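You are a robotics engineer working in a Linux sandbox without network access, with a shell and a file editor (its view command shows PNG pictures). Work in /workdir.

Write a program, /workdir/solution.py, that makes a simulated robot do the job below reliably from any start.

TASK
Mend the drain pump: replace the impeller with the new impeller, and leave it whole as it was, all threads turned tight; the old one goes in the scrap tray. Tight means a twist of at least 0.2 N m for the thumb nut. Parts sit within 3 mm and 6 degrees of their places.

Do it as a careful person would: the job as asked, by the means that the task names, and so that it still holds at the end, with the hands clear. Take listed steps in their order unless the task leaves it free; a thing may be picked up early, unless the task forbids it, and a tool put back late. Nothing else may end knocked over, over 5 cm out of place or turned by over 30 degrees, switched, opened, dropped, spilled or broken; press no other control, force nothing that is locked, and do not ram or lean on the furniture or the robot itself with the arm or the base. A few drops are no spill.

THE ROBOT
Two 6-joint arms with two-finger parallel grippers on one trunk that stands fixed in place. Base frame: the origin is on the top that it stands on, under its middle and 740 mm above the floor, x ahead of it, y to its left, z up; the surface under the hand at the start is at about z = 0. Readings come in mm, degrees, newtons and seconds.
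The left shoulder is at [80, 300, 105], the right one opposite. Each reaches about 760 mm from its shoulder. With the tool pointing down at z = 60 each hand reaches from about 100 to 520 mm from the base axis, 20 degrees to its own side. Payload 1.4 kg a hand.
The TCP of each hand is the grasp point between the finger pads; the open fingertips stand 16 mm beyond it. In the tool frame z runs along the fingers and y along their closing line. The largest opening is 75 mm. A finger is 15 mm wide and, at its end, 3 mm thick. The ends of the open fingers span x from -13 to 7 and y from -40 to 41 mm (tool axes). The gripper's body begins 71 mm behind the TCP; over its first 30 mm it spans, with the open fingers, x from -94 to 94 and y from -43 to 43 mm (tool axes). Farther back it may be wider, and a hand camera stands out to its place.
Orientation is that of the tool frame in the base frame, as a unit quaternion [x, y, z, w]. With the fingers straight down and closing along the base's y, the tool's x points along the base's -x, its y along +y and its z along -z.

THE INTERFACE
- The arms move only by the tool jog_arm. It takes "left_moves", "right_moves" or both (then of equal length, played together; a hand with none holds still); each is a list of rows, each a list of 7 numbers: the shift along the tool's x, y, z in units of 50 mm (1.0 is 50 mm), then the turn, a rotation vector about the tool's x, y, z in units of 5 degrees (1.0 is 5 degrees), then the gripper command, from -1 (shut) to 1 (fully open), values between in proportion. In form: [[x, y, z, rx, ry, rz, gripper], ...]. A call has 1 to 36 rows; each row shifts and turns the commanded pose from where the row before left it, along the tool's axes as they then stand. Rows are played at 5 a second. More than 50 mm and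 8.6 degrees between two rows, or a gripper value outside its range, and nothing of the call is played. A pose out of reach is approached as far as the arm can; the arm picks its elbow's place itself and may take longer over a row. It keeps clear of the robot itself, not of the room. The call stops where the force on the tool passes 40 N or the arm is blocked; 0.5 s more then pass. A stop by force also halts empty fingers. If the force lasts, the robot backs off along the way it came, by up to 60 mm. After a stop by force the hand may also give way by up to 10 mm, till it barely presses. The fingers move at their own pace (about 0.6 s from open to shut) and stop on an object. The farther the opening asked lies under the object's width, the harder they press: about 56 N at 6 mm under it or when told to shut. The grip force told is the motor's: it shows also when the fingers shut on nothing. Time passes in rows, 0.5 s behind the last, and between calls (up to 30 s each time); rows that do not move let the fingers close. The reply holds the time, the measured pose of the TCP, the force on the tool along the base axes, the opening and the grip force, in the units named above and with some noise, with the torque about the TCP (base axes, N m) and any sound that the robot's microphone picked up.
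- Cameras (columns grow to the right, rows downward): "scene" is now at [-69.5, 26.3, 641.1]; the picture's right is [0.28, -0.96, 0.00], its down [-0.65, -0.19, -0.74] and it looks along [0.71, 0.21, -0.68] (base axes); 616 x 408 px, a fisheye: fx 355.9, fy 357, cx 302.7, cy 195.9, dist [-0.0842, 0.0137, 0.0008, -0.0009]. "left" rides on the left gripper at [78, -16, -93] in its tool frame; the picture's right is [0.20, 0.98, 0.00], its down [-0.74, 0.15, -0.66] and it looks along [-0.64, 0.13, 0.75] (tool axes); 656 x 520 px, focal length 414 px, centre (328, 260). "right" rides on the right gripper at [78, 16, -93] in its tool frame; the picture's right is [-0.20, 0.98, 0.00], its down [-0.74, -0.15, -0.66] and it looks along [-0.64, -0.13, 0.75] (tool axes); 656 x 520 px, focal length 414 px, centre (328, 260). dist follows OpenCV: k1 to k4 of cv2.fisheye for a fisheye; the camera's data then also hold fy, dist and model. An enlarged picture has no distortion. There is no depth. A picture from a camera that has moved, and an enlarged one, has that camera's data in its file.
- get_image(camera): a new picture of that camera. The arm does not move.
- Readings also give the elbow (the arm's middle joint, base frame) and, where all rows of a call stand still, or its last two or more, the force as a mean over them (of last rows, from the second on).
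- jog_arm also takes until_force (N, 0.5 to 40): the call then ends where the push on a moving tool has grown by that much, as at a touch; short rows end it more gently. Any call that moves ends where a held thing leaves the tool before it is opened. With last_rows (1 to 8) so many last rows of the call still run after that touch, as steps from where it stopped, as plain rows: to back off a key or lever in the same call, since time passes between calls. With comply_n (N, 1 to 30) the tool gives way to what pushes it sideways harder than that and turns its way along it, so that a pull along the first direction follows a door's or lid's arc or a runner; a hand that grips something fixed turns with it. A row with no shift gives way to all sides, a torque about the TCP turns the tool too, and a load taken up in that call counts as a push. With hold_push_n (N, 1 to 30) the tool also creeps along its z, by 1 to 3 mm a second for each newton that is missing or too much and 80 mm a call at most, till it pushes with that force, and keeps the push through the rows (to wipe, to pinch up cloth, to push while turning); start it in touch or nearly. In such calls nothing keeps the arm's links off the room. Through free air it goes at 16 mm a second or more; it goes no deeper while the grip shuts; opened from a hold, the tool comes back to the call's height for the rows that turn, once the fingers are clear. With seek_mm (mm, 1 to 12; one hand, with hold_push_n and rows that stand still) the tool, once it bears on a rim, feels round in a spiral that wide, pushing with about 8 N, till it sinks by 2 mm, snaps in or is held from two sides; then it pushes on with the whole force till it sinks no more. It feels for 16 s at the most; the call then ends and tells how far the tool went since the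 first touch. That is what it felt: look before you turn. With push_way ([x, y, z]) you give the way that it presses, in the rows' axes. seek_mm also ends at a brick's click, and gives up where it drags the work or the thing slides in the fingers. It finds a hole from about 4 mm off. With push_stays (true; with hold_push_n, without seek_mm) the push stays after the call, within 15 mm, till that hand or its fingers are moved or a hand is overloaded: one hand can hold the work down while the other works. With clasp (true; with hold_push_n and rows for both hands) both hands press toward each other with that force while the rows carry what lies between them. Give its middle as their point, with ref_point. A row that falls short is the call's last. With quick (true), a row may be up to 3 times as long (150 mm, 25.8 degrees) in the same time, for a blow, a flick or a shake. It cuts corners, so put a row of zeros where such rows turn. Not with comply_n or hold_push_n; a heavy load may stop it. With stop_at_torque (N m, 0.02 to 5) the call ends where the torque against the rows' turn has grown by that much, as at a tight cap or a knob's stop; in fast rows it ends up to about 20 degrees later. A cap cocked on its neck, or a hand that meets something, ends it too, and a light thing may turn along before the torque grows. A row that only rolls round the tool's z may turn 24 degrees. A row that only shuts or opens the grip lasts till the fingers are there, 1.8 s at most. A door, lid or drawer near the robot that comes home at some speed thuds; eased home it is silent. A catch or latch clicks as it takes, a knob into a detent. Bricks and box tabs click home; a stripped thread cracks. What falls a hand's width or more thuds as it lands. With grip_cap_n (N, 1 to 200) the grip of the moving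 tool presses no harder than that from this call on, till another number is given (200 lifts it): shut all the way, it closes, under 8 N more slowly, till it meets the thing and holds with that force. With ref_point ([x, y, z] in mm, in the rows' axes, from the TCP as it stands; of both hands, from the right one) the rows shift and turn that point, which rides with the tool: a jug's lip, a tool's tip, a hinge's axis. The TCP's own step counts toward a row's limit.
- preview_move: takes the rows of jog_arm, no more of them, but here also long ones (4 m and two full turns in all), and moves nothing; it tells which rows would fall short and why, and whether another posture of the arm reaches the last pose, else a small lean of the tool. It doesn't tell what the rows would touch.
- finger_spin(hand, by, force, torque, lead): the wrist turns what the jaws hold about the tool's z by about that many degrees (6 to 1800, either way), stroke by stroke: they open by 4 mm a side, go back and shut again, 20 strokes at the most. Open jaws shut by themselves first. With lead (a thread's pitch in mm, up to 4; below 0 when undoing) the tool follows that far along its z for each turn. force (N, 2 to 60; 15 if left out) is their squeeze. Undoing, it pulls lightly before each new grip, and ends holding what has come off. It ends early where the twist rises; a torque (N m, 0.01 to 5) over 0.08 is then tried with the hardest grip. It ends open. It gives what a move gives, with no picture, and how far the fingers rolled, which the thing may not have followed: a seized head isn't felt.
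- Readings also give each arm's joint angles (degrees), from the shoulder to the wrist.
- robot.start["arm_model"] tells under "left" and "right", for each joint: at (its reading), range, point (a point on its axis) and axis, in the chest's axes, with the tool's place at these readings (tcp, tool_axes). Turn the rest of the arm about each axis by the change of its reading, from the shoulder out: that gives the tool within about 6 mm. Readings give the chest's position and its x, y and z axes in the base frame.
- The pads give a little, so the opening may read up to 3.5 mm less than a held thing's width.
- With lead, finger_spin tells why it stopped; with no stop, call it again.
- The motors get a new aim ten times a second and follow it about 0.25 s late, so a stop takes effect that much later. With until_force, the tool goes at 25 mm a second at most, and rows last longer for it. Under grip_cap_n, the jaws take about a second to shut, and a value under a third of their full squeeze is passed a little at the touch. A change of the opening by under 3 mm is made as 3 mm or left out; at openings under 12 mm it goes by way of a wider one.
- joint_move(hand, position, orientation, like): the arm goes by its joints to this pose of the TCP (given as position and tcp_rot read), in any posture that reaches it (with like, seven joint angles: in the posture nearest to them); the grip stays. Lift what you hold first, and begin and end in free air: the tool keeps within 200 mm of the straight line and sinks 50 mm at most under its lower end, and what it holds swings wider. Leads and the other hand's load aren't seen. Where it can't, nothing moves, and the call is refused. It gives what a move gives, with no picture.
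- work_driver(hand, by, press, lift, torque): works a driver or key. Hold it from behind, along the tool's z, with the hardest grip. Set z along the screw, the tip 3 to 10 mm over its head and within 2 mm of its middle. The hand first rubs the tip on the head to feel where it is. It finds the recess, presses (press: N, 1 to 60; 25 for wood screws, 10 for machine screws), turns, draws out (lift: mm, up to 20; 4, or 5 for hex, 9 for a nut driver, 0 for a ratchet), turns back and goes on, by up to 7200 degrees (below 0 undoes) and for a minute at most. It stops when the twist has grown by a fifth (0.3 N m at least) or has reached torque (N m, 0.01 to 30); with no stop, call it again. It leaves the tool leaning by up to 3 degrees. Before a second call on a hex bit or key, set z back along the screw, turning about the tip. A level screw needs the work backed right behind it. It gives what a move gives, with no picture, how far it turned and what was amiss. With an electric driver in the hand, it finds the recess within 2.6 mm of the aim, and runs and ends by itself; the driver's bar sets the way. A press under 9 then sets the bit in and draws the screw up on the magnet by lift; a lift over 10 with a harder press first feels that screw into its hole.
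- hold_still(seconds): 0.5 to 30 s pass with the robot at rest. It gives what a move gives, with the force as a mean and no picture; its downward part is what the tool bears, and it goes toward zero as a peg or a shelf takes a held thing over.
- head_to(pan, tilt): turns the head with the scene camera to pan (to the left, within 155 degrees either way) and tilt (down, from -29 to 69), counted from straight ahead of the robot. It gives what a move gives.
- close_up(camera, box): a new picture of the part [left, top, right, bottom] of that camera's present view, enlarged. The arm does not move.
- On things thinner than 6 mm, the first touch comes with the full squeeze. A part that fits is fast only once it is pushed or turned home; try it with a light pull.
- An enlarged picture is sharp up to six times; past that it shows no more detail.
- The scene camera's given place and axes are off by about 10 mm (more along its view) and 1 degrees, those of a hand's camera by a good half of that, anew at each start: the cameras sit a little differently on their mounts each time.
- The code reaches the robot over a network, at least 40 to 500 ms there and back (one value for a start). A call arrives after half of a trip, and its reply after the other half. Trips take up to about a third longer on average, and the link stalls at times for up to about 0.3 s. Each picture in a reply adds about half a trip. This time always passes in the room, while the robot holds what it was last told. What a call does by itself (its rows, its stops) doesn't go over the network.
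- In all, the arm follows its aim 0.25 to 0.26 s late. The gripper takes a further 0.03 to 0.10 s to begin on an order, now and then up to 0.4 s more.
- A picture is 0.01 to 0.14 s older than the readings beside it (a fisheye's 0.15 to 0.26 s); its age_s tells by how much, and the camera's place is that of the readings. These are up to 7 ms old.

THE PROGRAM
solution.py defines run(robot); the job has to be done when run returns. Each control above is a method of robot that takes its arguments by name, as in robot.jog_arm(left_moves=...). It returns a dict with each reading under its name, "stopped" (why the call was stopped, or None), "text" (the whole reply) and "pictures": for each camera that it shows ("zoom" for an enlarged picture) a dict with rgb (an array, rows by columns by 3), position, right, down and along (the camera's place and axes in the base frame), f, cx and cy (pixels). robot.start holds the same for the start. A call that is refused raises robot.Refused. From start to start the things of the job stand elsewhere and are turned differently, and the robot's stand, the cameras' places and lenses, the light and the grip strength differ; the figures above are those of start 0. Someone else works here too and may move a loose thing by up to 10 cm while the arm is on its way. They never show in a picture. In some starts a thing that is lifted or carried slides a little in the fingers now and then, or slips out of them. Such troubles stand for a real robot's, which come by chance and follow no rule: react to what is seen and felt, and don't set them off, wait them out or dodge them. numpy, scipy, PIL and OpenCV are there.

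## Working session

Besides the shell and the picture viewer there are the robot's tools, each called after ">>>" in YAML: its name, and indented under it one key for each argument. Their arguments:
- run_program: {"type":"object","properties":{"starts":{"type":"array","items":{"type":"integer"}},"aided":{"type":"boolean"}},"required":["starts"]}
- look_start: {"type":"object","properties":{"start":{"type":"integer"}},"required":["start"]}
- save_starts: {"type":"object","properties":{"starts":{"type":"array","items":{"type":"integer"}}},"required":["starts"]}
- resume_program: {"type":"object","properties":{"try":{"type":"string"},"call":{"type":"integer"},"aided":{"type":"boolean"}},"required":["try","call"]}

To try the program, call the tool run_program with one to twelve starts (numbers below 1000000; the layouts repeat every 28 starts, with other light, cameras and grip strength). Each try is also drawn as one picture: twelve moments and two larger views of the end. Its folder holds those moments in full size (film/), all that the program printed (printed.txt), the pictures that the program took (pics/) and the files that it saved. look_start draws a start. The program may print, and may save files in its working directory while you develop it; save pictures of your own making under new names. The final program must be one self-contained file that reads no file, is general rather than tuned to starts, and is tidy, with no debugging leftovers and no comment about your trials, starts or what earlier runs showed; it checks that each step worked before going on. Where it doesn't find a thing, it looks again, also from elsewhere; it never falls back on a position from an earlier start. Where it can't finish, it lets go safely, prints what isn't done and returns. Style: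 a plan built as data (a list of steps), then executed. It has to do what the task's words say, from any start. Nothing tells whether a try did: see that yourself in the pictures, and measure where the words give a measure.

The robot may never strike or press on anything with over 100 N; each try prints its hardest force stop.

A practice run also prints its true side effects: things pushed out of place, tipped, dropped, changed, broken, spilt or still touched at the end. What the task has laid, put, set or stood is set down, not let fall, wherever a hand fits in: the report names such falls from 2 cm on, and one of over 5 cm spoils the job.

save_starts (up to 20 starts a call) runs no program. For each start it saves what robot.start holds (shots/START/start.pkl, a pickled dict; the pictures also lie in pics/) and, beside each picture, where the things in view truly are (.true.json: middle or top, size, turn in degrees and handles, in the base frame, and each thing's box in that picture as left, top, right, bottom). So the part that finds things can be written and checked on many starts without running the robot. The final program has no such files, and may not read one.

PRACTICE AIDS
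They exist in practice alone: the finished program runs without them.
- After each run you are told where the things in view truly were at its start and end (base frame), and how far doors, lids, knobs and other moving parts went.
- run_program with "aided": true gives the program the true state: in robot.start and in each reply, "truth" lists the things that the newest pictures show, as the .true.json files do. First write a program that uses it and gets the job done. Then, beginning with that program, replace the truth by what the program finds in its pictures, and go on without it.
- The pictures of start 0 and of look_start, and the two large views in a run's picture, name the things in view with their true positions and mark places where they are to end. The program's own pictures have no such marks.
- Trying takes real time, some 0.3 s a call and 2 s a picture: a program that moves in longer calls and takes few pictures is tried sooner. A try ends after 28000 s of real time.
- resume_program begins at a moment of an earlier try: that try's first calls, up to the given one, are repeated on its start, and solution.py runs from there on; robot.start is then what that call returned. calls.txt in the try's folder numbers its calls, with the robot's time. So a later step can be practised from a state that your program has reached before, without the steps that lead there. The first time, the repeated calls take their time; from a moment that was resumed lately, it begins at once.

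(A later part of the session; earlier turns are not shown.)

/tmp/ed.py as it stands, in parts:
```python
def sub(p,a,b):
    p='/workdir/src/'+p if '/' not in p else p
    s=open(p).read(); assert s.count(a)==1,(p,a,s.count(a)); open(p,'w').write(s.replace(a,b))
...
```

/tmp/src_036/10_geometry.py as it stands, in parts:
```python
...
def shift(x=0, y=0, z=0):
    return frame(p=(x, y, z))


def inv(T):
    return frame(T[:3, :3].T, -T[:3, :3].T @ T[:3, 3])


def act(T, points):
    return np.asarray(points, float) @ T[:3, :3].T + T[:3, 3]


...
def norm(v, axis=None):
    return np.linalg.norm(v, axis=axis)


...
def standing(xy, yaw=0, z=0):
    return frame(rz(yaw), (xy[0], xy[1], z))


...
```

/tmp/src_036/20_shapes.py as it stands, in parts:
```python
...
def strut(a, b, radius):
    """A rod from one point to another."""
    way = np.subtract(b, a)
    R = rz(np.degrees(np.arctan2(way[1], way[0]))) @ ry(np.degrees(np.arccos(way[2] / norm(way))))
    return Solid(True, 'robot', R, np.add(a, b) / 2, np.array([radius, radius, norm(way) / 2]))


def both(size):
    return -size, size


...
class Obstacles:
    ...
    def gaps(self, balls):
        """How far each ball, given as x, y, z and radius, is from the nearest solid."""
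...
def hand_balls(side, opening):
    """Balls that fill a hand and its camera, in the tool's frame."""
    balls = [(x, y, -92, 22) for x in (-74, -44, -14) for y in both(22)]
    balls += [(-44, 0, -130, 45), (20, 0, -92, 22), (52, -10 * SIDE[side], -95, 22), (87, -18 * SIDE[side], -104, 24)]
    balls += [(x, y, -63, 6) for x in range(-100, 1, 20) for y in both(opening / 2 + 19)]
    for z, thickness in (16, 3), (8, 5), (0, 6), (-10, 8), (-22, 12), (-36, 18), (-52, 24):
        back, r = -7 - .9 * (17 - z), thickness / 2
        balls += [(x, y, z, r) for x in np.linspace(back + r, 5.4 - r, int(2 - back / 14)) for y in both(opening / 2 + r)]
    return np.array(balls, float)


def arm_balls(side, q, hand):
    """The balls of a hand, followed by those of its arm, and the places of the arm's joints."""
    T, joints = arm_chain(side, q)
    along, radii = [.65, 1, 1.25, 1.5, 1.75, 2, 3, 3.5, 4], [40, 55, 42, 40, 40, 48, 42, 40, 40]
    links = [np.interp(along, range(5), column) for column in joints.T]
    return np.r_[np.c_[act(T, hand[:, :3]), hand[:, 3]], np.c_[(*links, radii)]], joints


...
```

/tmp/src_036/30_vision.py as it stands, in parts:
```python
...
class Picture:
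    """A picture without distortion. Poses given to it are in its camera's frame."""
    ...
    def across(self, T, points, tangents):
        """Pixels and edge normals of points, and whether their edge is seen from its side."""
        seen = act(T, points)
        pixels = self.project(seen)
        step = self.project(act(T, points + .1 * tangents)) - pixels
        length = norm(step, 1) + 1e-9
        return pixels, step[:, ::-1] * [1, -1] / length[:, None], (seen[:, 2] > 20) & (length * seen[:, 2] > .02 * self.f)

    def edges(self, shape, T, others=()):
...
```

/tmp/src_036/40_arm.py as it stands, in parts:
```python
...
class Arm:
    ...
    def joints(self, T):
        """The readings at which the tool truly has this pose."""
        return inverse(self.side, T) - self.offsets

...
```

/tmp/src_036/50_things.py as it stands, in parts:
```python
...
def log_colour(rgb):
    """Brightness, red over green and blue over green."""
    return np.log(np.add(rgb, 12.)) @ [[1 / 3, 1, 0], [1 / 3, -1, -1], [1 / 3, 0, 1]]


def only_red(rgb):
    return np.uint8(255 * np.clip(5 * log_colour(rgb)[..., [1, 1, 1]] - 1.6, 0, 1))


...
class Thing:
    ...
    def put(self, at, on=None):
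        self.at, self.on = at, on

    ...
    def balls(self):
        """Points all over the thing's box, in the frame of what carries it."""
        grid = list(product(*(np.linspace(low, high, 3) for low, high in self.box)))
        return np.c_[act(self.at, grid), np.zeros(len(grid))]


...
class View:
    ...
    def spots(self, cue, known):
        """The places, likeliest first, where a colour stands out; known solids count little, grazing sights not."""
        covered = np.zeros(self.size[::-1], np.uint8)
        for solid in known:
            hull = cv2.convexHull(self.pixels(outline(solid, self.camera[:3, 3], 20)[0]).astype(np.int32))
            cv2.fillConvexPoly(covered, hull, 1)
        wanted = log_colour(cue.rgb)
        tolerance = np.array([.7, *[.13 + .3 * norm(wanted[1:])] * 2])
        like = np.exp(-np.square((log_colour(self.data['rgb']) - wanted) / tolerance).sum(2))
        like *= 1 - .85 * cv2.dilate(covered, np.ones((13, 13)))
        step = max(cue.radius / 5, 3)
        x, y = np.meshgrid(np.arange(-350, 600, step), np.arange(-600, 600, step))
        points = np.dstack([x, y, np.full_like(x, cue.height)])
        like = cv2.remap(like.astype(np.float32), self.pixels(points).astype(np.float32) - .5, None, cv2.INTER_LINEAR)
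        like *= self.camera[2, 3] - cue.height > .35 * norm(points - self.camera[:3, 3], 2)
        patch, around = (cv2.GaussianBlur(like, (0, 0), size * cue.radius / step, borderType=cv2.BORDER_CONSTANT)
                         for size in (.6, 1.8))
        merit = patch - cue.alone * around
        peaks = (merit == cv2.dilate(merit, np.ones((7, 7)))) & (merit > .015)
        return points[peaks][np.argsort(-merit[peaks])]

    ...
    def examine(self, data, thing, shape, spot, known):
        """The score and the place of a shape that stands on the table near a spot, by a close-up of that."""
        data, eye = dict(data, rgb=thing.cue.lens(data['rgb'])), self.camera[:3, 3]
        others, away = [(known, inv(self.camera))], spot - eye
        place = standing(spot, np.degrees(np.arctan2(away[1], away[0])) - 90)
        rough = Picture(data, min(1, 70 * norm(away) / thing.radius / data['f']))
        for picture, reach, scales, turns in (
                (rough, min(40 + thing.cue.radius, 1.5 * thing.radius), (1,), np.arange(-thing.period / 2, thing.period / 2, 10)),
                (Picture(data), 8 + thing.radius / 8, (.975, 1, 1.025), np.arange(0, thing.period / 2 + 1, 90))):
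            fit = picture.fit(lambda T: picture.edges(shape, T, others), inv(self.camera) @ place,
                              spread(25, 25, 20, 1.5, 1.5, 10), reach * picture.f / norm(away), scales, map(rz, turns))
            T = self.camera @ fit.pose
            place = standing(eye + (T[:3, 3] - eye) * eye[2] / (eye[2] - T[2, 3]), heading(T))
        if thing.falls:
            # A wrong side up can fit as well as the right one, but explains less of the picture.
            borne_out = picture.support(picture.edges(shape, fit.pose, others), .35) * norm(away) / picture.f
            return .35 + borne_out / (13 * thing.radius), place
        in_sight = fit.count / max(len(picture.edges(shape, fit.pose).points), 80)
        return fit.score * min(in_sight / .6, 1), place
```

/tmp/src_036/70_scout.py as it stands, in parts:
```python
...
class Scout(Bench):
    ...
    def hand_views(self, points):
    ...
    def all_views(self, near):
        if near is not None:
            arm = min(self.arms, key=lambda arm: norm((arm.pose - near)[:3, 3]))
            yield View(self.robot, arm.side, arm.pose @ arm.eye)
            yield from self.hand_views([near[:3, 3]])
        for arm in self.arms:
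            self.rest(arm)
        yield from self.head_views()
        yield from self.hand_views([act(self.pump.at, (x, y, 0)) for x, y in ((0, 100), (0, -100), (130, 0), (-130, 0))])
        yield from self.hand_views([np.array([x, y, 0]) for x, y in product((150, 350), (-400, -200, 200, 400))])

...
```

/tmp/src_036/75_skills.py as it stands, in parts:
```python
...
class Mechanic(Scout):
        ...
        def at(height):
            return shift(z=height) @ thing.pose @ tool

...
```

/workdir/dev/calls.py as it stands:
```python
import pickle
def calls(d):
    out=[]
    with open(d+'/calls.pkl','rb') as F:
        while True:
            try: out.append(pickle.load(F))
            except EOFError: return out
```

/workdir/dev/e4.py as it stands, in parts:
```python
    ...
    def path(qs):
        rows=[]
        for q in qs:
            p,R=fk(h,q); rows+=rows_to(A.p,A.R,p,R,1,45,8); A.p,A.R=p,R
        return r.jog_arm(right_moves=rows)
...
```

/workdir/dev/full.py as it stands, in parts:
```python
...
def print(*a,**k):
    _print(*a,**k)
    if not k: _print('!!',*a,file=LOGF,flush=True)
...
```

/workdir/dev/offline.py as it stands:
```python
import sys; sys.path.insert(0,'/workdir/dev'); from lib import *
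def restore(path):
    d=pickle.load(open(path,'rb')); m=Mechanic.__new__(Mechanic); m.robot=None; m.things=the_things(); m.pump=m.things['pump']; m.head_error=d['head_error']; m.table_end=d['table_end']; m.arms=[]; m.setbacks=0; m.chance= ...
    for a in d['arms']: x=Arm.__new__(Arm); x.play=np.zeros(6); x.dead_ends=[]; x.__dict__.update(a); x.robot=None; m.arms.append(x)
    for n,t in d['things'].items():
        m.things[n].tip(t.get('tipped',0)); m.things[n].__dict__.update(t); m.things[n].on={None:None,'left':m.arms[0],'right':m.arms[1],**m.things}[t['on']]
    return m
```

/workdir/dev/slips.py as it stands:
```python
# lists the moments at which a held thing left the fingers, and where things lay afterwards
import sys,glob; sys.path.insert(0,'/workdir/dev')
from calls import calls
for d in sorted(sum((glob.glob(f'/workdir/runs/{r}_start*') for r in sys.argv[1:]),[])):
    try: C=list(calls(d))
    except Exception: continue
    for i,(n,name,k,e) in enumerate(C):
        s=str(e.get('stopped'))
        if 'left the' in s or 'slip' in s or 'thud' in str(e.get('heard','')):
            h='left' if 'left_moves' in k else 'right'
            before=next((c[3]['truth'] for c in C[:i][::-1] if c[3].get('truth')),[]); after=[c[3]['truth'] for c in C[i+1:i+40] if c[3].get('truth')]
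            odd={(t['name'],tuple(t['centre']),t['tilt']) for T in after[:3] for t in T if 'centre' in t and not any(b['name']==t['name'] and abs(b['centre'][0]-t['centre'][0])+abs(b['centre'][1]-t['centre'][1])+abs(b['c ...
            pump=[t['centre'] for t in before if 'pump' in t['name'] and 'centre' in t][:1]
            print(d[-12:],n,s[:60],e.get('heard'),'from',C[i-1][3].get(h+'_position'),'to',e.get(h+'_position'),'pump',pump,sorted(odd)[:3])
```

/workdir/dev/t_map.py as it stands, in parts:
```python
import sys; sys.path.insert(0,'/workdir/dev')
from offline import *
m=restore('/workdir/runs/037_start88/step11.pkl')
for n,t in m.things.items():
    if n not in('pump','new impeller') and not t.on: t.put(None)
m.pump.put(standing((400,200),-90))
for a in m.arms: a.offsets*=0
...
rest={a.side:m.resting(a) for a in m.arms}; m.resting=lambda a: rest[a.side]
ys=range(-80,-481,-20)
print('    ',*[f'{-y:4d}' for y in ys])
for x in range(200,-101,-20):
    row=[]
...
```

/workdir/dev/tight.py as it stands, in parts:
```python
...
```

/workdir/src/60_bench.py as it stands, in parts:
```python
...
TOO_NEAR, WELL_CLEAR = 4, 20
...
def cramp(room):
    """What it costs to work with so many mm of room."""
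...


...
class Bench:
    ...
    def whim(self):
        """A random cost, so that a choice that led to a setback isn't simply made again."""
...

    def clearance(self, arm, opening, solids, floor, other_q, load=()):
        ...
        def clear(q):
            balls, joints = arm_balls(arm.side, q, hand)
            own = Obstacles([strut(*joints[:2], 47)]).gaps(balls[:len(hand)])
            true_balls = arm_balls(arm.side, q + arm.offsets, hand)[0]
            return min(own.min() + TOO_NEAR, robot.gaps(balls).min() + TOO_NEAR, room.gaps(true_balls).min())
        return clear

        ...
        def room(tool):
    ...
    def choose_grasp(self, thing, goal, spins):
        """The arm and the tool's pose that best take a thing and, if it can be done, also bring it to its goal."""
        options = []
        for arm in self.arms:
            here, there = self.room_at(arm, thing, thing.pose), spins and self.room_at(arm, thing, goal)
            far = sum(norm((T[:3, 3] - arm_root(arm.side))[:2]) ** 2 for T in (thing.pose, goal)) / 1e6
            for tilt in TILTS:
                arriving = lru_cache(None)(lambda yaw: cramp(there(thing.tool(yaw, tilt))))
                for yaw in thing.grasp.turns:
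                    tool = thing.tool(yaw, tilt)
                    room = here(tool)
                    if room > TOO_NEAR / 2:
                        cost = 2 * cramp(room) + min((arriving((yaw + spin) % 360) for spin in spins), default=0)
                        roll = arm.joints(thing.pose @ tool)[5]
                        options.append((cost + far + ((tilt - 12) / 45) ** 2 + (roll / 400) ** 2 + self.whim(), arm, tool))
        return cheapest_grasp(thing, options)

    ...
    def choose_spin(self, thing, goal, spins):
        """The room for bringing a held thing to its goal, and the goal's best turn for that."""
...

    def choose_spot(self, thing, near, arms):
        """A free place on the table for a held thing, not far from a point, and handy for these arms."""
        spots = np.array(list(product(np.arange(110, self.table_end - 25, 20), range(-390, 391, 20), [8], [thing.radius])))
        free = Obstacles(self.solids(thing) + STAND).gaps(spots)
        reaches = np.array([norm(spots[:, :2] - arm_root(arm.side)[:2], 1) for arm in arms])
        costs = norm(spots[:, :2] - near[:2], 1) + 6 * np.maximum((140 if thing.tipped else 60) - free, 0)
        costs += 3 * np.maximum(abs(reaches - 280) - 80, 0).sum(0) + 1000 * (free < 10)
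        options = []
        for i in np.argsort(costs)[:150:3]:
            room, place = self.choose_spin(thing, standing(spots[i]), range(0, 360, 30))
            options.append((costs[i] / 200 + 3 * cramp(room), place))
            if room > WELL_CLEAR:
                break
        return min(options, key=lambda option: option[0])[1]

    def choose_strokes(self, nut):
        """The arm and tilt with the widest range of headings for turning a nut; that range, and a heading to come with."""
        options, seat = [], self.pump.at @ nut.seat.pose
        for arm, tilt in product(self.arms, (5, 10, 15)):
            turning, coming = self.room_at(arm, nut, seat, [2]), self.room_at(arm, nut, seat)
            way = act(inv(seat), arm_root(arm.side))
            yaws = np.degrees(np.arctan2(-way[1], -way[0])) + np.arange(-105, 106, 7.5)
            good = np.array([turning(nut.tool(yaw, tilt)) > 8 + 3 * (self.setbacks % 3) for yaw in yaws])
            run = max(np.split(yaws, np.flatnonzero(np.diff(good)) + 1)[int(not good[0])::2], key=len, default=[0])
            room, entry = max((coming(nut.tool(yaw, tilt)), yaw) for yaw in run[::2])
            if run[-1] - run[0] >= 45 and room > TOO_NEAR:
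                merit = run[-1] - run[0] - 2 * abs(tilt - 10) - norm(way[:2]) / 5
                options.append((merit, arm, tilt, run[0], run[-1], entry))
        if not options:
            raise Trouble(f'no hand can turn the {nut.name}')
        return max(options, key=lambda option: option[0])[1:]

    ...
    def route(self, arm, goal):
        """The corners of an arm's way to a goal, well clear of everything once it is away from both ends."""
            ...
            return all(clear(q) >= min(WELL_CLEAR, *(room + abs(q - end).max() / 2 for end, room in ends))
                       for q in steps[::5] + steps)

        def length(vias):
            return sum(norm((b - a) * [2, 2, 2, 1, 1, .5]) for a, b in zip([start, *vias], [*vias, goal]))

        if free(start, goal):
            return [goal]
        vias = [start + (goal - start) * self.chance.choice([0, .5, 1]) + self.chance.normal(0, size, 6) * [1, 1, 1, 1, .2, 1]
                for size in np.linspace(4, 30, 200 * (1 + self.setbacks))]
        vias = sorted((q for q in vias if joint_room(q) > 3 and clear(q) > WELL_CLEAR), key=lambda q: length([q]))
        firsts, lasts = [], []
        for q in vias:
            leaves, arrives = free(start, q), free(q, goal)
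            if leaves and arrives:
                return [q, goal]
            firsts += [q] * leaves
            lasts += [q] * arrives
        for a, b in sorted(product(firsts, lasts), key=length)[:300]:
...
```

```bash
cd /workdir && PYTHONPATH=dev python - <<'E'
from ed import *
sub('src/60_bench.py','''            own = Obstacles([strut(*joints[:2], 47)]).gaps(balls[:len(hand)])
            true_balls = arm_balls(arm.side, q + arm.offsets, hand)[0]
            return min(own.min() + TOO_NEAR, robot.gaps(balls).min() + TOO_NEAR, room.gaps(true_balls).min())
''','''            own = min(robot.gaps(balls).min(), Obstacles([strut(*joints[:2], 47)]).gaps(balls[:len(hand)]).min())
            # The arm keeps clear of the robot by itself, so a little too near to that is still worth a try.
            return min(TOO_NEAR + max(own, own / 4), room.gaps(arm_balls(arm.side, q + arm.offsets, hand)[0]).min())
''')
sub('src/50_things.py','''        wanted = log_colour(cue.rgb)
        tolerance = np.array([.7, *[.13 + .3 * norm(wanted[1:])] * 2])
        like = np.exp(-np.square((log_colour(self.data['rgb']) - wanted) / tolerance).sum(2))
        like *= 1 - .85 * cv2.dilate(covered, np.ones((13, 13)))
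''','''        like = likeness(self.data['rgb'], cue.rgb) * (1 - .85 * cv2.dilate(covered, np.ones((13, 13))))
''')
sub('src/50_things.py','''def only_red(rgb):''','''def likeness(rgb, colour):
    """How near each pixel is to a colour. Glare is pale but smooth, so a pale colour needs detail as well."""
    tones, wanted = log_colour(rgb), log_colour(colour)
    vivid = norm(wanted[1:])
    like = np.exp(-np.square((tones - wanted) / [.7, *[.13 + .3 * vivid] * 2]).sum(2))
    fine, coarse = (cv2.GaussianBlur(tones[..., 0], (0, 0), size) for size in (.8, 2))
    return like if vivid > .2 else like * np.clip(20 * cv2.GaussianBlur(abs(fine - coarse), (0, 0), 2), .15, 1)


def only_red(rgb):''')
E
python dev/t_hand.py ''; python dev/t_spots.py 'range(18)' | cut -c1-90 | awk '{print $4,$8,$12,$17}' | tr '\n' ';'; sed -i "s/ys=range(-80,-481,-20)/ys=range(-160,-301,-10)/; s/range(200,-101,-20)/range(150,-31,-10)/" dev/t_map.py; timeout 400 python dev/t_map.py 'new impeller'
```

```text
new impeller 94 [(0, 81), (1, 7), (2, 4), (4, 1), (99, 1)]
thumb nut 222 [(0, 202), (1, 16), (99, 4)]
lint chamber 50 [(0, 49), (99, 1)]
pump volute 49 [(0, 37), (1, 7), (2, 4), (4, 1)]
0/3 0/1 0/3 0/46;0/4 0/1 0/4 0/40;0/8 0/1 0/3 ;0/4 0/1 0/3 0/57;0/3 0/1 0/4 0/41;0/3 0/1 0/2 0/46;0/5 0/1 0/4 0/46;0/7 0/1 0/2 0/64;0/2 0/1 0/3 0/46;0/6 0/1 i ;0/5 0/1 0/3 0/66;0/5 0/1 0/2 0/63;0/7 0/1 0/2 0/47;0/7 0/1 0/2 0/49;0/4 0/1 0/3 0/43;0/6 0/1 0/3 0/50;0/5 0/1 0/3 0/47;0/3 0/1 0/2 0/38;      160  170  180  190  200  210  220  230  240  250  260  270  280  290  300
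 150    .    .    .    .    .    .    .    .    .  19r  15r  11r   9r   8r   6r
 140    .    .    .    .    .    .  18r  17r  16r  11r   6r   4r   3r   2r   2r
 130    .    .  19r  16r  13r  13r  12r  12r   8r   4r   2r   1r   1r  -0r   0r
 120    .    .  15r  10l   6r   4r   4r   3r   3r   2r   0r  -1r  -2r  -0r  -0r
 110    .  15l  10l   5r   3r   2r   1r   1r   1r  -0r  -1r  -1r  -0r  -0r  -1r
 100  20l  11l   4l   3l   2l   1r  -0r  -1r  -0r  -1r  -1r  -1r  -1r  -0r  -0r
  90  18l   9l   3l   1l   1r  -0l  -2r  -0r  -0r  -1r  -0r  -0r  -0r  -1r  -2r
  80  15l   7l   2l   1l  -1r  -0r  -0r  -1r  -1r  -2r  -1r  -0r  -3r  -5r  -6r
  70  15r   6r   3r   1r  -0r  -1l  -3r  -0r  -1r  -1r  -0r  -1r  -5r  -9r -11r
  60  16r   8r   3r   1r  -2r  -2r  -2r  -5r  -1r  -1r  -1r  -2r  -6r -11r -16r
  50  16r   6r   3r   1r  -0r  -1l  -3r  -0r  -1r  -1r  -0r  -1r  -5r  -9r -11r
  40  16r   6r   3r   1r  -1r  -0r  -0r  -1r  -1r  -2r  -1r  -0r  -3r  -5r  -6r
  30  16r   6r   2r   1l   0l  -0r  -2r  -0r  -0r  -1r  -0r  -0r  -0r  -1r  -2r
  20  16r   6r   4l   3l   2l  -0r  -0r  -2r  -0r  -1r  -3r  -3r  -1r  -0r  -0r
  10  13r  10l  10l   3l   2l   1r   0r  -0r  -0r  -1r  -2r  -1r  -0r  -0r  -1r
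   0  15r   8r   8r   4r   3r   2r   2r   2r   1r   1r   0r  -1r  -2r  -0r  -2r
 -10    .  18r  13r  12r   7r   7r   6r   3r   3r   3r   2r   2r   1r  -0r   0r
 -20    .    .    .  17r  17r  16r  10r   7r  11r  11r   6r   4r   3r   2r   2r
 -30    .    .    .    .    .    .  17r  14r  18r  18r  15r  11r   9r   7r   6r
```

```bash
cd /workdir && python dev/slips.py 037 | cut -c1-330; awk '/STEP 9 /{p=1} /STEP 10/{p=0} p' runs/037_start98/log.txt | grep -E "^!!|  < |  > |BELIEF" | cut -c1-130; python dev/tight.py runs/037_start* | grep -E "^runs|G" | cut -c1-150
```

```text
/037_start39 484 stopped in row 9 (left hand): the held thing left the tool;  thud from None to [184.8, 73.5, 178.0] pump [[250.0, 45.0, 80.0]] [('thumb nut', (133.0, 107.0, 8.0), 180), ('thumb nut', (134.0, 106.0, 17.0), 180), ('thumb nut', (134.0, 107.0, 61.0), 180)]
/037_start39 538 stopped in row 11 (left hand): the held thing left the tool; thud from None to [168.8, 71.9, 179.9] pump [[250.0, 45.0, 80.0]] [('thumb nut', (177.0, 63.0, 8.0), 180)]
/037_start98 252 stopped in row 9 (left hand): the held thing left the tool;  None from [251.2, 52.3, 97.9] to [252.2, 51.5, 161.1] pump [[250.0, 45.0, 86.0]] []
  > stand_up volute
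  > choose_grasp volute  
  < choose_grasp ['left', (array([-6.,  0., 26.]), 180)]
  > come_down left volute 
  > gauge left 
  > check_seat left  volute 
  < seat True 0.0 [([250.0, 44.0, 80.0], -90.0)]
  > check_seat left  volute 
  < seat True 0.0 [([250.0, 44.0, 80.0], -90.0)]
  > check_seat left  volute 
  < seat True 0.0 [([250.0, 44.0, 80.0], -90.0)]
  > lift_off left volute 
!! set aside volute: stopped in row 9 (left hand): the held thing left the tool; the commanded pose is now the measured one
  > recover
  > withdraw left
  > withdraw right
  > choose_grasp volute  
  < choose_grasp ['left', (array([-6.,  0., 26.]), 180)]
  > check_seat left  volute 
  < seat True 0.0 [([250.0, 44.0, 80.0], -90.0)]
  > stand_up volute
  > choose_grasp volute  
  < choose_grasp ['left', (array([-6.,  0., 26.]), 180)]
  > come_down left volute 
  > check_seat left  volute 
  < seat True 0.0 [([250.0, 44.0, 80.0], -90.0)]
  > check_seat left  volute 
  < seat True 0.0 [([250.0, 44.0, 80.0], -90.0)]
  > check_seat left  volute 
  < seat True 0.0 [([250.0, 44.0, 80.0], -90.0)]
  > lift_off left volute 
  > choose_spin volute  
  < choose_spin [np.float64(15.694989754292152), (array([370., 370.,   0.]), 60)]
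  > choose_spin volute  
  < choose_spin [np.float64(-190.06031052804596), (array([370., -90.,   0.]), -90)]
  > choose_spin volute  
  < choose_spin [np.float64(-190.06031052804596), (array([ 350., -250.,    0.]), 0)]
  > choose_spin volute  
  < choose_spin [np.float64(-190.06031052804596), (array([ 370., -210.,    0.]), 0)]
  > choose_spin volute  
  < choose_spin [np.float64(-190.06031052804596), (array([ 330., -250.,    0.]), -120)]
  > choose_spin volute  
  < choose_spin [np.float64(-190.06031052804596), (array([ 250., -270.,    0.]), -90)]
  > choose_spin volute  
  < choose_spin [np.float64(-190.06031052804596), (array([ 350., -230.,    0.]), -120)]
  > choose_spin volute  
  < choose_spin [np.float64(-202.8132666332151), (array([ 330., -270.,    0.]), -150)]
  > choose_spin volute  
  < choose_spin [np.float64(-190.06031052804596), (array([ 290., -290.,    0.]), -60)]
  > choose_spin volute  
  < choose_spin [np.float64(-190.06031052804596), (array([ 290., -230.,    0.]), -90)]
  > choose_spin volute  
  < choose_spin [np.float64(-190.06031052804596), (array([ 350., -270.,    0.]), -60)]
  > choose_spin volute  
  < choose_spin [np.float64(-192.2603902433334), (array([ 230., -250.,    0.]), 0)]
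  > choose_spin volute  
  < choose_spin [np.float64(-205.7374382021236), (array([ 370., -270.,    0.]), -150)]
  > choose_spin volute  
  < choose_spin [np.float64(-190.06031052804596), (array([ 270., -310.,    0.]), -90)]
  > choose_spin volute  
  < choose_spin [np.float64(-224.6459845779092), (array([ 350., -290.,    0.]), 180)]
  > choose_spin volute  
  < choose_spin [np.float64(-190.06031052804596), (array([ 250., -330.,    0.]), -30)]
  > choose_spin volute  
  < choose_spin [np.float64(-190.06031052804596), (array([ 270., -330.,    0.]), -120)]
  > choose_spin volute  
  < choose_spin [np.float64(-190.06031052804596), (array([ 350., -310.,    0.]), -90)]
  > choose_spin volute  
  < choose_spin [np.float64(-190.06031052804596), (array([ 250., -350.,    0.]), -90)]
  > choose_spin volute  
  < choose_spin [np.float64(-190.06031052804596), (array([ 270., -350.,    0.]), -90)]
  > choose_spin volute  
  < choose_spin [np.float64(-190.06031052804596), (array([ 350., -330.,    0.]), -90)]
  > choose_spin volute  
  < choose_spin [np.float64(-190.06031052804596), (array([ 370., -330.,    0.]), -120)]
  > choose_spin volute  
  < choose_spin [np.float64(-190.06031052804596), (array([ 330., -350.,    0.]), -90)]
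  > choose_spin volute  
  < choose_spin [np.float64(-190.06031052804596), (array([ 230., -370.,    0.]), -60)]
  > choose_spin volute  
  < choose_spin [np.float64(-190.06031052804596), (array([ 310., -370.,    0.]), -120)]
  > choose_spin volute  
  < choose_spin [np.float64(-215.06175284216965), (array([ 330., -370.,    0.]), 30)]
  > choose_spin volute  
  < choose_spin [np.float64(-190.06031052804596), (array([ 230., -390.,    0.]), -30)]
  > choose_spin volute  
  < choose_spin [np.float64(11.298282905865683), (array([330., 190.,   0.]), -60)]
  > choose_spin volute  
  < choose_spin [np.float64(17.640899839266517), (array([330., 170.,   0.]), -120)]
  > choose_spin volute  
  < choose_spin [np.float64(-190.06031052804596), (array([ 370., -370.,    0.]), -30)]
  > choose_spin volute  
  < choose_spin [np.float64(7.071512542035755), (array([350., 130.,   0.]), -60)]
  > choose_spin volute  
  < choose_spin [np.float64(5.028407201644498), (array([350., 150.,   0.]), -120)]
  > choose_spin volute  
  < choose_spin [np.float64(24.05197791687317), (array([310., 190.,   0.]), 0)]
  > carry volute 
  > set_down volute 
  > let_go volute 
   BELIEF [('pump', [250.5, 48.1, 0.0], -91), ('scrap tra', [171.5, -110.2, 0.0], -89), ('leaflet', [419.8, 76.6, 0.0], -76), ('ne
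runs/037_start39 16 
   G49   42  46  28  48  67
runs/037_start39 17 
   G46   28  52  56
runs/037_start40 16 
   G46   31  36  43  37  45  37  48  54
runs/037_start40 17 
   G46   52  45  27  29  57  46
runs/037_start41 16 
   G52   37  47  55  56
runs/037_start41 17 
   G54   55  70  55
runs/037_start43 16 
   G46   53  48  57
runs/037_start43 17 
   G47   55  56  33
runs/037_start65 16 
   G57   32  38  42  31  40  46  54
runs/037_start65 17 
   G54   79  58  38
runs/037_start72 16 
   G50   30  33  46  50  47
runs/037_start72 17 
   G49   57  50  34
runs/037_start73 16 
   G46   56  63  39
runs/037_start73 17 
   G47   60  49  29
runs/037_start86 16 
   G50   21  38  40  39  42  40  55  51
runs/037_start86 17 
   G50   77  59  38
runs/037_start88 16 
   G52   27  26  25  39  38  50  65
runs/037_start88 17 
   G49   42  78  58
runs/037_start91 16 
   G53   49  61  44
runs/037_start91 17 
   G48   47  63  51
runs/037_start94 16 
   G50   33  59  64
runs/037_start94 17 
   G50   26  52  65
runs/037_start98 16 
   G49   39  45  41  53
runs/037_start98 17 
   G50   57  45  27  45  64  50
```

```bash
cd /workdir && PYTHONPATH=dev python - <<'E'
from ed import *
f='src/60_bench.py'
sub(f,'''        spots = np.array(list(product(np.arange(110, self.table_end - 25, 20), range(-390, 391, 20), [8], [thing.radius])))
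''','''        grid = product(np.arange(110, self.table_end - 25, 20), range(-390, 391, 20))
        spots = np.array([(x, y, 8, thing.radius) for x, y in grid])
''')
sub(f,'''        options = []
        for i in np.argsort(costs)[:150:3]:
            room, place = self.choose_spin(thing, standing(spots[i]), range(0, 360, 30))
            options.append((costs[i] / 200 + 3 * cramp(room), place))
            if room > WELL_CLEAR:
                break
        return min(options, key=lambda option: option[0])[1]
''','''        best = np.inf, None
        for i in np.argsort(costs)[::3]:
            if costs[i] < best[0]:
                room, place = self.choose_spin(thing, standing(spots[i]), range(0, 360, 30))
                best = min(best, (costs[i] + 600 * cramp(room), place), key=lambda option: option[0])
        return best[1]
''')
sub(f,'''                        roll = arm.joints(thing.pose @ tool)[5]
                        options.append((cost + far + ((tilt - 12) / 45) ** 2 + (roll / 400) ** 2 + self.whim(), arm, tool))
''','''                        cost += far + ((tilt - 12) / 45) ** 2 + (arm.joints(thing.pose @ tool)[5] / 400) ** 2
                        options.append((cost + self.whim(), arm, tool))
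''')
sub(f,'"""The arm and tilt with the widest range of headings for turning a nut; that range, and a heading to come with."""','"""The arm and tilt that turn a nut over the widest range of headings, that range, and one to come with."""')
sub(f,'''        vias = [start + (goal - start) * self.chance.choice([0, .5, 1]) + self.chance.normal(0, size, 6) * [1, 1, 1, 1, .2, 1]
                for size in np.linspace(4, 30, 200 * (1 + self.setbacks))]
''','''        sizes = np.outer(np.linspace(4, 30, 200 * (1 + self.setbacks)), [1, 1, 1, 1, .2, 1])
        vias = [self.chance.normal(start + (goal - start) * self.chance.choice([0, .5, 1]), size) for size in sizes]
''')
sub('src/20_shapes.py','''        balls += [(x, y, z, r) for x in np.linspace(back + r, 5.4 - r, int(2 - back / 14)) for y in both(opening / 2 + r)]
''','''        balls += product(np.linspace(back + r, 5.4 - r, int(2 - back / 14)), both(opening / 2 + r), [z], [r])
''')
sub('src/30_vision.py','''        length = norm(step, 1) + 1e-9
        return pixels, step[:, ::-1] * [1, -1] / length[:, None], (seen[:, 2] > 20) & (length * seen[:, 2] > .02 * self.f)
''','''        length, depth = norm(step, 1) + 1e-9, seen[:, 2]
        return pixels, step[:, ::-1] * [1, -1] / length[:, None], (depth > 20) & (length * depth > .02 * self.f)
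''')
sub('src/50_things.py','''        for picture, reach, scales, turns in (
                (rough, min(40 + thing.cue.radius, 1.5 * thing.radius), (1,), np.arange(-thing.period / 2, thing.period / 2, 10)),
                (Picture(data), 8 + thing.radius / 8, (.975, 1, 1.025), np.arange(0, thing.period / 2 + 1, 90))):
''','''        half_turn = thing.period / 2
        for picture, reach, scales, turns in (
                (rough, min(40 + thing.cue.radius, 1.5 * thing.radius), (1,), np.arange(-half_turn, half_turn, 10)),
                (Picture(data), 8 + thing.radius / 8, (.975, 1, 1.025), np.arange(0, half_turn + 1, 90))):
''')
sub('src/70_scout.py','''        yield from self.hand_views([act(self.pump.at, (x, y, 0)) for x, y in ((0, 100), (0, -100), (130, 0), (-130, 0))])
''','''        yield from self.hand_views(act(self.pump.at, [(0, 100, 0), (0, -100, 0), (130, 0, 0), (-130, 0, 0)]))
''')
E
awk 'length>120{print FILENAME": "FNR": "length}' src/*.py
cat > /tmp/t.py <<'E'
import sys; sys.path.insert(0,'/workdir/dev')
from offline import *
import re
for d in ('037_start98','037_start39','037_start65','037_start72'):
    m=restore(f'/workdir/runs/{d}/step9.pkl'); t=m.things['volute']
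    t0=time.time(); arm,tool=m.choose_grasp(t,t.pose,()); t1=time.time(); t.put(inv(tool),arm)
    p=m.choose_spot(t,m.pump.at[:3,3],[arm]); print(d,arm.side,p[:2,3],m.choose_spin(t,p,[0])[0],f'{t1-t0:.1f}s {time.time()-t1:.1f}s', len(m.route(arm,arm.joints(shift(z=55)@p@tool))))
E
python /tmp/t.py; ./mk.sh
```

```text
037_start98 left [370. 370.] 17.30037417532992 0.1s 0.1s 1
037_start39 left [230. 230.] 31.44768791166905 0.1s 0.1s 2
037_start65 right [ 270. -330.] 76.6450841545505 0.0s 0.0s 1
037_start72 right [130.  90.] 36.33112630639321 0.0s 0.0s 2
```

>>> run_program:
  starts: [56,57,59,61,62,64,116,93,67,69,100,101]
  aided: true

```text
start 56: the program ran to its end; ended at 1548 s after 740 calls; force stops 0; side effects: none; picture: runs/038_start56/film.png
truly, at the start (base frame, mm): seal ring middle [250.0, 50.0, 62.0], turned -90.0 degrees; pump volute middle [250.0, 44.0, 80.0], turned -90.0 degrees; lint chamber middle [250.0, 57.0, 112.0], turned -90.0 degrees; new impeller middle [130.0, -131.0, 12.0], turned -48.0 degrees; thumb nut middle [250.0, 96.0, 132.0], turned -90.0 degrees; thumb nut middle [250.0, 4.0, 132.0], turned -90.0 degrees; scrap top [269.0, -249.0, 4.0], turned -51.0 degrees; scrap tray middle [269.0, -249.0, 11.0], turned -51.0 degrees; pump leaflet middle [521.0, 12.0, 133.0], turned -94.0 degrees
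truly, at the end (base frame, mm): seal ring middle [251.0, 50.0, 62.0], turned -90.0 degrees; pump volute middle [250.0, 44.0, 80.0], turned -90.0 degrees; lint chamber middle [250.0, 57.0, 112.0], turned -91.0 degrees; thumb nut middle [250.0, 96.0, 132.0], turned -134.0 degrees; thumb nut middle [250.0, 4.0, 132.0], turned -38.0 degrees; impeller middle [268.0, -249.0, 16.0], turned -90.0 degrees; scrap top [269.0, -249.0, 4.0], turned -51.0 degrees; scrap tray middle [269.0, -249.0, 11.0], turned -51.0 degrees
fit lint chamber: the lint chamber is not in the fingers as it should be
The pump has its new impeller and is closed tight; the old one is in the scrap tray.

start 57: the program ran to its end; ended at 1475 s after 695 calls; force stops 0; side effects: none; picture: runs/038_start57/film.png
truly, at the start (base frame, mm): seal ring middle [250.0, 50.0, 62.0], turned -90.0 degrees; pump volute middle [250.0, 44.0, 80.0], turned -90.0 degrees; lint chamber middle [250.0, 57.0, 112.0], turned -90.0 degrees; new impeller middle [84.0, 70.0, 12.0], turned -54.0 degrees; thumb nut middle [250.0, 96.0, 132.0], turned -90.0 degrees; thumb nut middle [250.0, 4.0, 132.0], turned -90.0 degrees; scrap top [252.0, -119.0, 4.0], turned -104.0 degrees; scrap tray middle [252.0, -119.0, 11.0], turned -104.0 degrees; pump leaflet middle [527.0, 80.0, 133.0], turned -80.0 degrees
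truly, at the end (base frame, mm): seal ring middle [251.0, 50.0, 62.0], turned -90.0 degrees; pump volute middle [250.0, 44.0, 80.0], turned -90.0 degrees; lint chamber middle [250.0, 57.0, 112.0], turned -90.0 degrees; new impeller middle [250.0, 50.0, 76.0], turned -120.0 degrees; thumb nut middle [250.0, 96.0, 132.0], turned -66.0 degrees; thumb nut middle [250.0, 4.0, 132.0], turned -81.0 degrees; impeller middle [250.0, -121.0, 16.0], turned -123.0 degrees; scrap top [252.0, -119.0, 4.0], turned -104.0 degrees; scrap tray middle [252.0, -119.0, 11.0], turned -104.0 degrees; pump leaflet middle [527.0, 80.0, 133.0], turned -80.0 degrees
The pump has its new impeller and is closed tight; the old one is in the scrap tray.

start 59: the program ran to its end; ended at 1333 s after 750 calls; force stops 0; side effects: none; picture: runs/038_start59/film.png
truly, at the start (base frame, mm): seal ring middle [250.0, 50.0, 62.0], turned -90.0 degrees; pump volute middle [250.0, 44.0, 80.0], turned -90.0 degrees; lint chamber middle [250.0, 57.0, 112.0], turned -90.0 degrees; new impeller middle [46.0, -100.0, 12.0], turned 122.0 degrees; thumb nut middle [250.0, 96.0, 132.0], turned -90.0 degrees; thumb nut middle [250.0, 4.0, 132.0], turned -90.0 degrees; scrap top [152.0, -140.0, 4.0], turned 171.0 degrees; pump leaflet middle [503.0, 146.0, 133.0], turned -94.0 degrees; scrap tray middle [152.0, -140.0, 11.0], turned 171.0 degrees
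truly, at the end (base frame, mm): pump volute middle [250.0, 44.0, 80.0], turned -91.0 degrees; lint chamber middle [250.0, 57.0, 112.0], turned -91.0 degrees; thumb nut middle [250.0, 96.0, 132.0], turned -122.0 degrees; thumb nut middle [250.0, 4.0, 133.0], turned 8.0 degrees; impeller middle [154.0, -142.0, 16.0], turned -29.0 degrees; scrap top [152.0, -140.0, 4.0], turned 171.0 degrees; scrap tray middle [152.0, -140.0, 11.0], turned 171.0 degrees; pump leaflet middle [503.0, 146.0, 133.0], turned -94.0 degrees
fit lint chamber: the lint chamber is not where it was
The pump has its new impeller and is closed tight; the old one is in the scrap tray.

start 61: the program ran to its end; ended at 1290 s after 700 calls; force stops 0; side effects: none; picture: runs/038_start61/film.png
truly, at the start (base frame, mm): seal ring middle [250.0, 150.0, 62.0], turned -90.0 degrees; pump volute middle [250.0, 144.0, 80.0], turned -90.0 degrees; lint chamber middle [250.0, 157.0, 112.0], turned -90.0 degrees; new impeller middle [148.0, -9.0, 12.0], turned -61.0 degrees; thumb nut middle [250.0, 196.0, 132.0], turned -90.0 degrees; thumb nut middle [250.0, 104.0, 132.0], turned -90.0 degrees; scrap top [230.0, -130.0, 4.0], turned -112.0 degrees; pump leaflet middle [512.0, 26.0, 133.0], turned -82.0 degrees; scrap tray middle [230.0, -130.0, 11.0], turned -112.0 degrees
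truly, at the end (base frame, mm): pump volute middle [250.0, 144.0, 80.0], turned -90.0 degrees; lint chamber middle [249.0, 157.0, 112.0], turned -90.0 degrees; new impeller middle [250.0, 150.0, 76.0], turned -60.0 degrees; thumb nut middle [250.0, 196.0, 132.0], turned -81.0 degrees; thumb nut middle [250.0, 104.0, 132.0], turned -39.0 degrees; impeller middle [236.0, -130.0, 16.0], turned -33.0 degrees; scrap top [230.0, -130.0, 4.0], turned -112.0 degrees; scrap tray middle [230.0, -130.0, 11.0], turned -112.0 degrees
scrap old impeller, scrap tray: the old impeller has to be taken another way
The pump has its new impeller and is closed tight; the old one is in the scrap tray.

start 62: the program ran to its end; ended at 1330 s after 701 calls; force stops 0; side effects: none; picture: runs/038_start62/film.png
truly, at the start (base frame, mm): seal ring middle [250.0, 150.0, 62.0], turned -90.0 degrees; pump volute middle [250.0, 144.0, 80.0], turned -90.0 degrees; lint chamber middle [250.0, 157.0, 112.0], turned -90.0 degrees; new impeller middle [270.0, 284.0, 12.0], turned 110.0 degrees; thumb nut middle [250.0, 196.0, 132.0], turned -90.0 degrees; thumb nut middle [250.0, 104.0, 132.0], turned -90.0 degrees; scrap top [183.0, -157.0, 4.0], turned 29.0 degrees; scrap tray middle [183.0, -157.0, 11.0], turned 29.0 degrees; pump leaflet middle [516.0, 80.0, 133.0], turned -77.0 degrees
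truly, at the end (base frame, mm): seal ring middle [250.0, 150.0, 62.0], turned -90.0 degrees; pump volute middle [250.0, 144.0, 80.0], turned -90.0 degrees; lint chamber middle [250.0, 157.0, 112.0], turned -91.0 degrees; new impeller middle [250.0, 150.0, 76.0], turned 0.0 degrees; thumb nut middle [250.0, 196.0, 132.0], turned -93.0 degrees; thumb nut middle [250.0, 104.0, 132.0], turned 16.0 degrees; impeller middle [181.0, -159.0, 16.0], turned -91.0 degrees; scrap top [183.0, -157.0, 4.0], turned 29.0 degrees; scrap tray middle [183.0, -157.0, 11.0], turned 29.0 degrees; pump leaflet middle [516.0, 80.0, 133.0], turned -77.0 degrees
scrap old impeller, scrap tray: the old impeller has to be taken another way
The pump has its new impeller and is closed tight; the old one is in the scrap tray.

start 64: the program ran to its end; ended at 1515 s after 795 calls; force stops 0; side effects: none; picture: runs/038_start64/film.png
truly, at the start (base frame, mm): seal ring middle [250.0, 50.0, 62.0], turned -90.0 degrees; pump volute middle [250.0, 44.0, 80.0], turned -90.0 degrees; lint chamber middle [250.0, 57.0, 112.0], turned -90.0 degrees; new impeller middle [82.0, -53.0, 12.0], turned 31.0 degrees; thumb nut middle [250.0, 96.0, 132.0], turned -90.0 degrees; thumb nut middle [250.0, 4.0, 132.0], turned -90.0 degrees; scrap top [251.0, -133.0, 4.0], turned -96.0 degrees; pump leaflet middle [512.0, 72.0, 133.0], turned -103.0 degrees; scrap tray middle [251.0, -133.0, 11.0], turned -96.0 degrees
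truly, at the end (base frame, mm): seal ring middle [250.0, 50.0, 62.0], turned -90.0 degrees; pump volute middle [250.0, 44.0, 80.0], turned -90.0 degrees; lint chamber middle [250.0, 58.0, 112.0], turned -90.0 degrees; new impeller middle [250.0, 50.0, 76.0], turned -60.0 degrees; thumb nut middle [250.0, 96.0, 132.0], turned -128.0 degrees; thumb nut middle [250.0, 4.0, 132.0], turned -44.0 degrees; impeller middle [250.0, -135.0, 16.0], turned -137.0 degrees; scrap top [251.0, -133.0, 4.0], turned -96.0 degrees; scrap tray middle [251.0, -133.0, 11.0], turned -96.0 degrees; pump leaflet middle [512.0, 72.0, 133.0], turned -103.0 degrees
run down second thumb nut: the left arm cannot go on this way
The pump has its new impeller and is closed tight; the old one is in the scrap tray.

start 116: the program ran to its end; ended at 1480 s after 819 calls; force stops 0; side effects: none; picture: runs/038_start116/film.png
truly, at the start (base frame, mm): pump volute middle [250.0, -6.0, 80.0], turned -90.0 degrees; lint chamber middle [250.0, 7.0, 112.0], turned -90.0 degrees; new impeller middle [96.0, -176.0, 12.0], turned -144.0 degrees; thumb nut middle [250.0, 46.0, 132.0], turned -90.0 degrees; thumb nut middle [250.0, -46.0, 132.0], turned -90.0 degrees; scrap top [277.0, -218.0, 4.0], turned -66.0 degrees; scrap tray middle [277.0, -218.0, 11.0], turned -66.0 degrees; pump leaflet middle [553.0, -126.0, 133.0], turned -84.0 degrees
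truly, at the end (base frame, mm): seal ring middle [250.0, 0.0, 62.0], turned -91.0 degrees; pump volute middle [250.0, -7.0, 80.0], turned -91.0 degrees; lint chamber middle [250.0, 7.0, 112.0], turned -90.0 degrees; new impeller middle [250.0, 0.0, 76.0], turned 179.0 degrees; thumb nut middle [250.0, 46.0, 132.0], turned -108.0 degrees; thumb nut middle [250.0, -46.0, 133.0], turned -157.0 degrees; impeller middle [274.0, -219.0, 16.0], turned -155.0 degrees; scrap top [277.0, -218.0, 4.0], turned -66.0 degrees; scrap tray middle [277.0, -218.0, 11.0], turned -66.0 degrees; pump leaflet middle [553.0, -126.0, 133.0], turned -84.0 degrees
scrap old impeller, scrap tray: the old impeller is not where it was
fit new impeller: the left arm cannot go on this way
fit new impeller: the new impeller is not where it was
The pump has its new impeller and is closed tight; the old one is in the scrap tray.

start 93: the program ran to its end; ended at 1560 s after 787 calls; force stops 0; side effects: none; picture: runs/038_start93/film.png
truly, at the start (base frame, mm): pump volute middle [100.0, -94.0, 80.0], turned 90.0 degrees; lint chamber middle [100.0, -107.0, 112.0], turned 90.0 degrees; new impeller middle [-12.0, -121.0, 12.0], turned 108.0 degrees; thumb nut middle [100.0, -146.0, 132.0], turned 90.0 degrees; thumb nut middle [100.0, -54.0, 132.0], turned 90.0 degrees; scrap top [253.0, 97.0, 4.0], turned -14.0 degrees; scrap tray middle [253.0, 97.0, 11.0], turned -14.0 degrees
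truly, at the end (base frame, mm): seal ring middle [100.0, -100.0, 62.0], turned 90.0 degrees; pump volute middle [101.0, -94.0, 80.0], turned 90.0 degrees; lint chamber middle [100.0, -107.0, 112.0], turned 90.0 degrees; new impeller middle [100.0, -100.0, 76.0], turned 180.0 degrees; thumb nut middle [100.0, -146.0, 132.0], turned 66.0 degrees; thumb nut middle [100.0, -54.0, 132.0], turned 175.0 degrees; impeller middle [251.0, 96.0, 16.0], turned 126.0 degrees; scrap top [253.0, 97.0, 4.0], turned -14.0 degrees; scrap tray middle [253.0, 97.0, 11.0], turned -14.0 degrees
fit new impeller: the new impeller does not snap home
fit lint chamber: the lint chamber is not where it was
The pump has its new impeller and is closed tight; the old one is in the scrap tray.

start 67: the program ran to its end; ended at 262 s after 69 calls; force stops 0; side effects: none; picture: runs/038_start67/film.png
truly, at the start (base frame, mm): seal ring middle [250.0, 50.0, 62.0], turned -90.0 degrees; pump volute middle [250.0, 44.0, 80.0], turned -90.0 degrees; lint chamber middle [250.0, 57.0, 112.0], turned -90.0 degrees; new impeller middle [251.0, -79.0, 12.0], turned -7.0 degrees; thumb nut middle [250.0, 96.0, 132.0], turned -90.0 degrees; thumb nut middle [250.0, 4.0, 132.0], turned -90.0 degrees; scrap top [248.0, -233.0, 4.0], turned -79.0 degrees; scrap tray middle [248.0, -233.0, 11.0], turned -79.0 degrees; pump leaflet middle [413.0, 69.0, 133.0], turned -89.0 degrees
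truly, at the end (base frame, mm): seal ring middle [250.0, 50.0, 62.0], turned -90.0 degrees; pump volute middle [250.0, 44.0, 80.0], turned -90.0 degrees; lint chamber middle [250.0, 57.0, 112.0], turned -90.0 degrees; new impeller middle [251.0, -79.0, 12.0], turned -7.0 degrees; thumb nut middle [250.0, 96.0, 132.0], turned -90.0 degrees; thumb nut middle [250.0, 4.0, 132.0], turned -90.0 degrees; scrap top [248.0, -233.0, 4.0], turned -79.0 degrees; scrap tray middle [248.0, -233.0, 11.0], turned -79.0 degrees; pump leaflet middle [413.0, 69.0, 133.0], turned -89.0 degrees
get bearings: the pump is not where it seemed to be
get bearings: the pump is not where it seemed to be
get bearings: the pump is not where it seemed to be
get bearings: the pump is not where it seemed to be
get bearings: the pump is not where it seemed to be
get bearings: the pump is not where it seemed to be
get bearings: the pump is not where it seemed to be
get bearings: the pump is not where it seemed to be
get bearings: the pump is not where it seemed to be
get bearings: the pump is not where it seemed to be
get bearings: the pump is not where it seemed to be
get bearings: the pump is not where it seemed to be
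Not done: get bearings; find scrap tray; find new impeller; unscrew first thumb nut; set aside first thumb nut; unscrew second thumb nut; set aside second thumb nut; set aside lint chamber; set aside volute; scrap old impeller, scrap tray; fit new impeller; fit volute; fit lint chamber; run down first thumb nut; run down second thumb nut; tighten second thumb nut; tighten first thumb nut

start 69: the program ran to its end; ended at 1229 s after 680 calls; force stops 0; side effects: none; picture: runs/038_start69/film.png
truly, at the start (base frame, mm): pump volute middle [200.0, -6.0, 80.0], turned -90.0 degrees; lint chamber middle [200.0, 7.0, 112.0], turned -90.0 degrees; new impeller middle [186.0, -187.0, 12.0], turned 94.0 degrees; thumb nut middle [200.0, 46.0, 132.0], turned -90.0 degrees; thumb nut middle [200.0, -46.0, 132.0], turned -90.0 degrees; scrap top [287.0, -192.0, 4.0], turned -75.0 degrees; scrap tray middle [287.0, -192.0, 11.0], turned -75.0 degrees; pump leaflet middle [525.0, -17.0, 133.0], turned -93.0 degrees
truly, at the end (base frame, mm): seal ring middle [200.0, 0.0, 62.0], turned -90.0 degrees; pump volute middle [200.0, -5.0, 80.0], turned -90.0 degrees; lint chamber middle [200.0, 8.0, 112.0], turned -90.0 degrees; new impeller middle [200.0, 0.0, 76.0], turned -120.0 degrees; thumb nut middle [200.0, 46.0, 132.0], turned -84.0 degrees; thumb nut middle [200.0, -46.0, 132.0], turned -61.0 degrees; impeller middle [286.0, -193.0, 16.0], turned -136.0 degrees; scrap top [287.0, -192.0, 4.0], turned -75.0 degrees; scrap tray middle [287.0, -192.0, 11.0], turned -75.0 degrees
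The pump has its new impeller and is closed tight; the old one is in the scrap tray.

start 100: the program ran to its end; ended at 1198 s after 692 calls; force stops 0; side effects: none; picture: runs/038_start100/film.png
truly, at the start (base frame, mm): pump volute middle [200.0, -156.0, 80.0], turned -90.0 degrees; lint chamber middle [200.0, -143.0, 112.0], turned -90.0 degrees; new impeller middle [250.0, -290.0, 12.0], turned -11.0 degrees; thumb nut middle [200.0, -104.0, 132.0], turned -90.0 degrees; thumb nut middle [200.0, -196.0, 132.0], turned -90.0 degrees; scrap tray middle [185.0, -436.0, 11.0], turned -75.0 degrees; pump leaflet middle [436.0, -43.0, 133.0], turned -98.0 degrees
truly, at the end (base frame, mm): seal ring middle [199.0, -150.0, 62.0], turned -90.0 degrees; pump volute middle [200.0, -156.0, 80.0], turned -91.0 degrees; lint chamber middle [200.0, -143.0, 112.0], turned -91.0 degrees; new impeller middle [200.0, -150.0, 76.0], turned 180.0 degrees; thumb nut middle [200.0, -104.0, 132.0], turned -144.0 degrees; thumb nut middle [200.0, -196.0, 132.0], turned 78.0 degrees; impeller middle [184.0, -454.0, 16.0], turned 134.0 degrees; scrap top [185.0, -436.0, 4.0], turned -75.0 degrees; scrap tray middle [185.0, -436.0, 11.0], turned -75.0 degrees; pump leaflet middle [436.0, -43.0, 133.0], turned -98.0 degrees
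The pump has its new impeller and is closed tight; the old one is in the scrap tray.

start 101: the program ran to its end; ended at 1223 s after 672 calls; force stops 0; side effects: none; picture: runs/038_start101/film.png
truly, at the start (base frame, mm): pump volute middle [200.0, -6.0, 80.0], turned -90.0 degrees; lint chamber middle [200.0, 7.0, 112.0], turned -90.0 degrees; new impeller middle [61.0, -107.0, 12.0], turned -130.0 degrees; thumb nut middle [200.0, 46.0, 132.0], turned -90.0 degrees; thumb nut middle [200.0, -46.0, 132.0], turned -90.0 degrees; scrap top [171.0, -169.0, 4.0], turned -5.0 degrees; scrap tray middle [171.0, -169.0, 11.0], turned -5.0 degrees; pump leaflet middle [427.0, 25.0, 133.0], turned -91.0 degrees
truly, at the end (base frame, mm): seal ring middle [200.0, 0.0, 62.0], turned -90.0 degrees; pump volute middle [200.0, -5.0, 80.0], turned -90.0 degrees; lint chamber middle [200.0, 8.0, 112.0], turned -90.0 degrees; new impeller middle [200.0, 0.0, 76.0], turned -60.0 degrees; thumb nut middle [200.0, 46.0, 132.0], turned -108.0 degrees; thumb nut middle [200.0, -46.0, 132.0], turned -119.0 degrees; impeller middle [170.0, -170.0, 16.0], turned -45.0 degrees; scrap top [171.0, -169.0, 4.0], turned -5.0 degrees; scrap tray middle [171.0, -169.0, 11.0], turned -5.0 degrees; pump leaflet middle [427.0, 25.0, 133.0], turned -91.0 degrees
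The pump has its new impeller and is closed tight; the old one is in the scrap tray.
```

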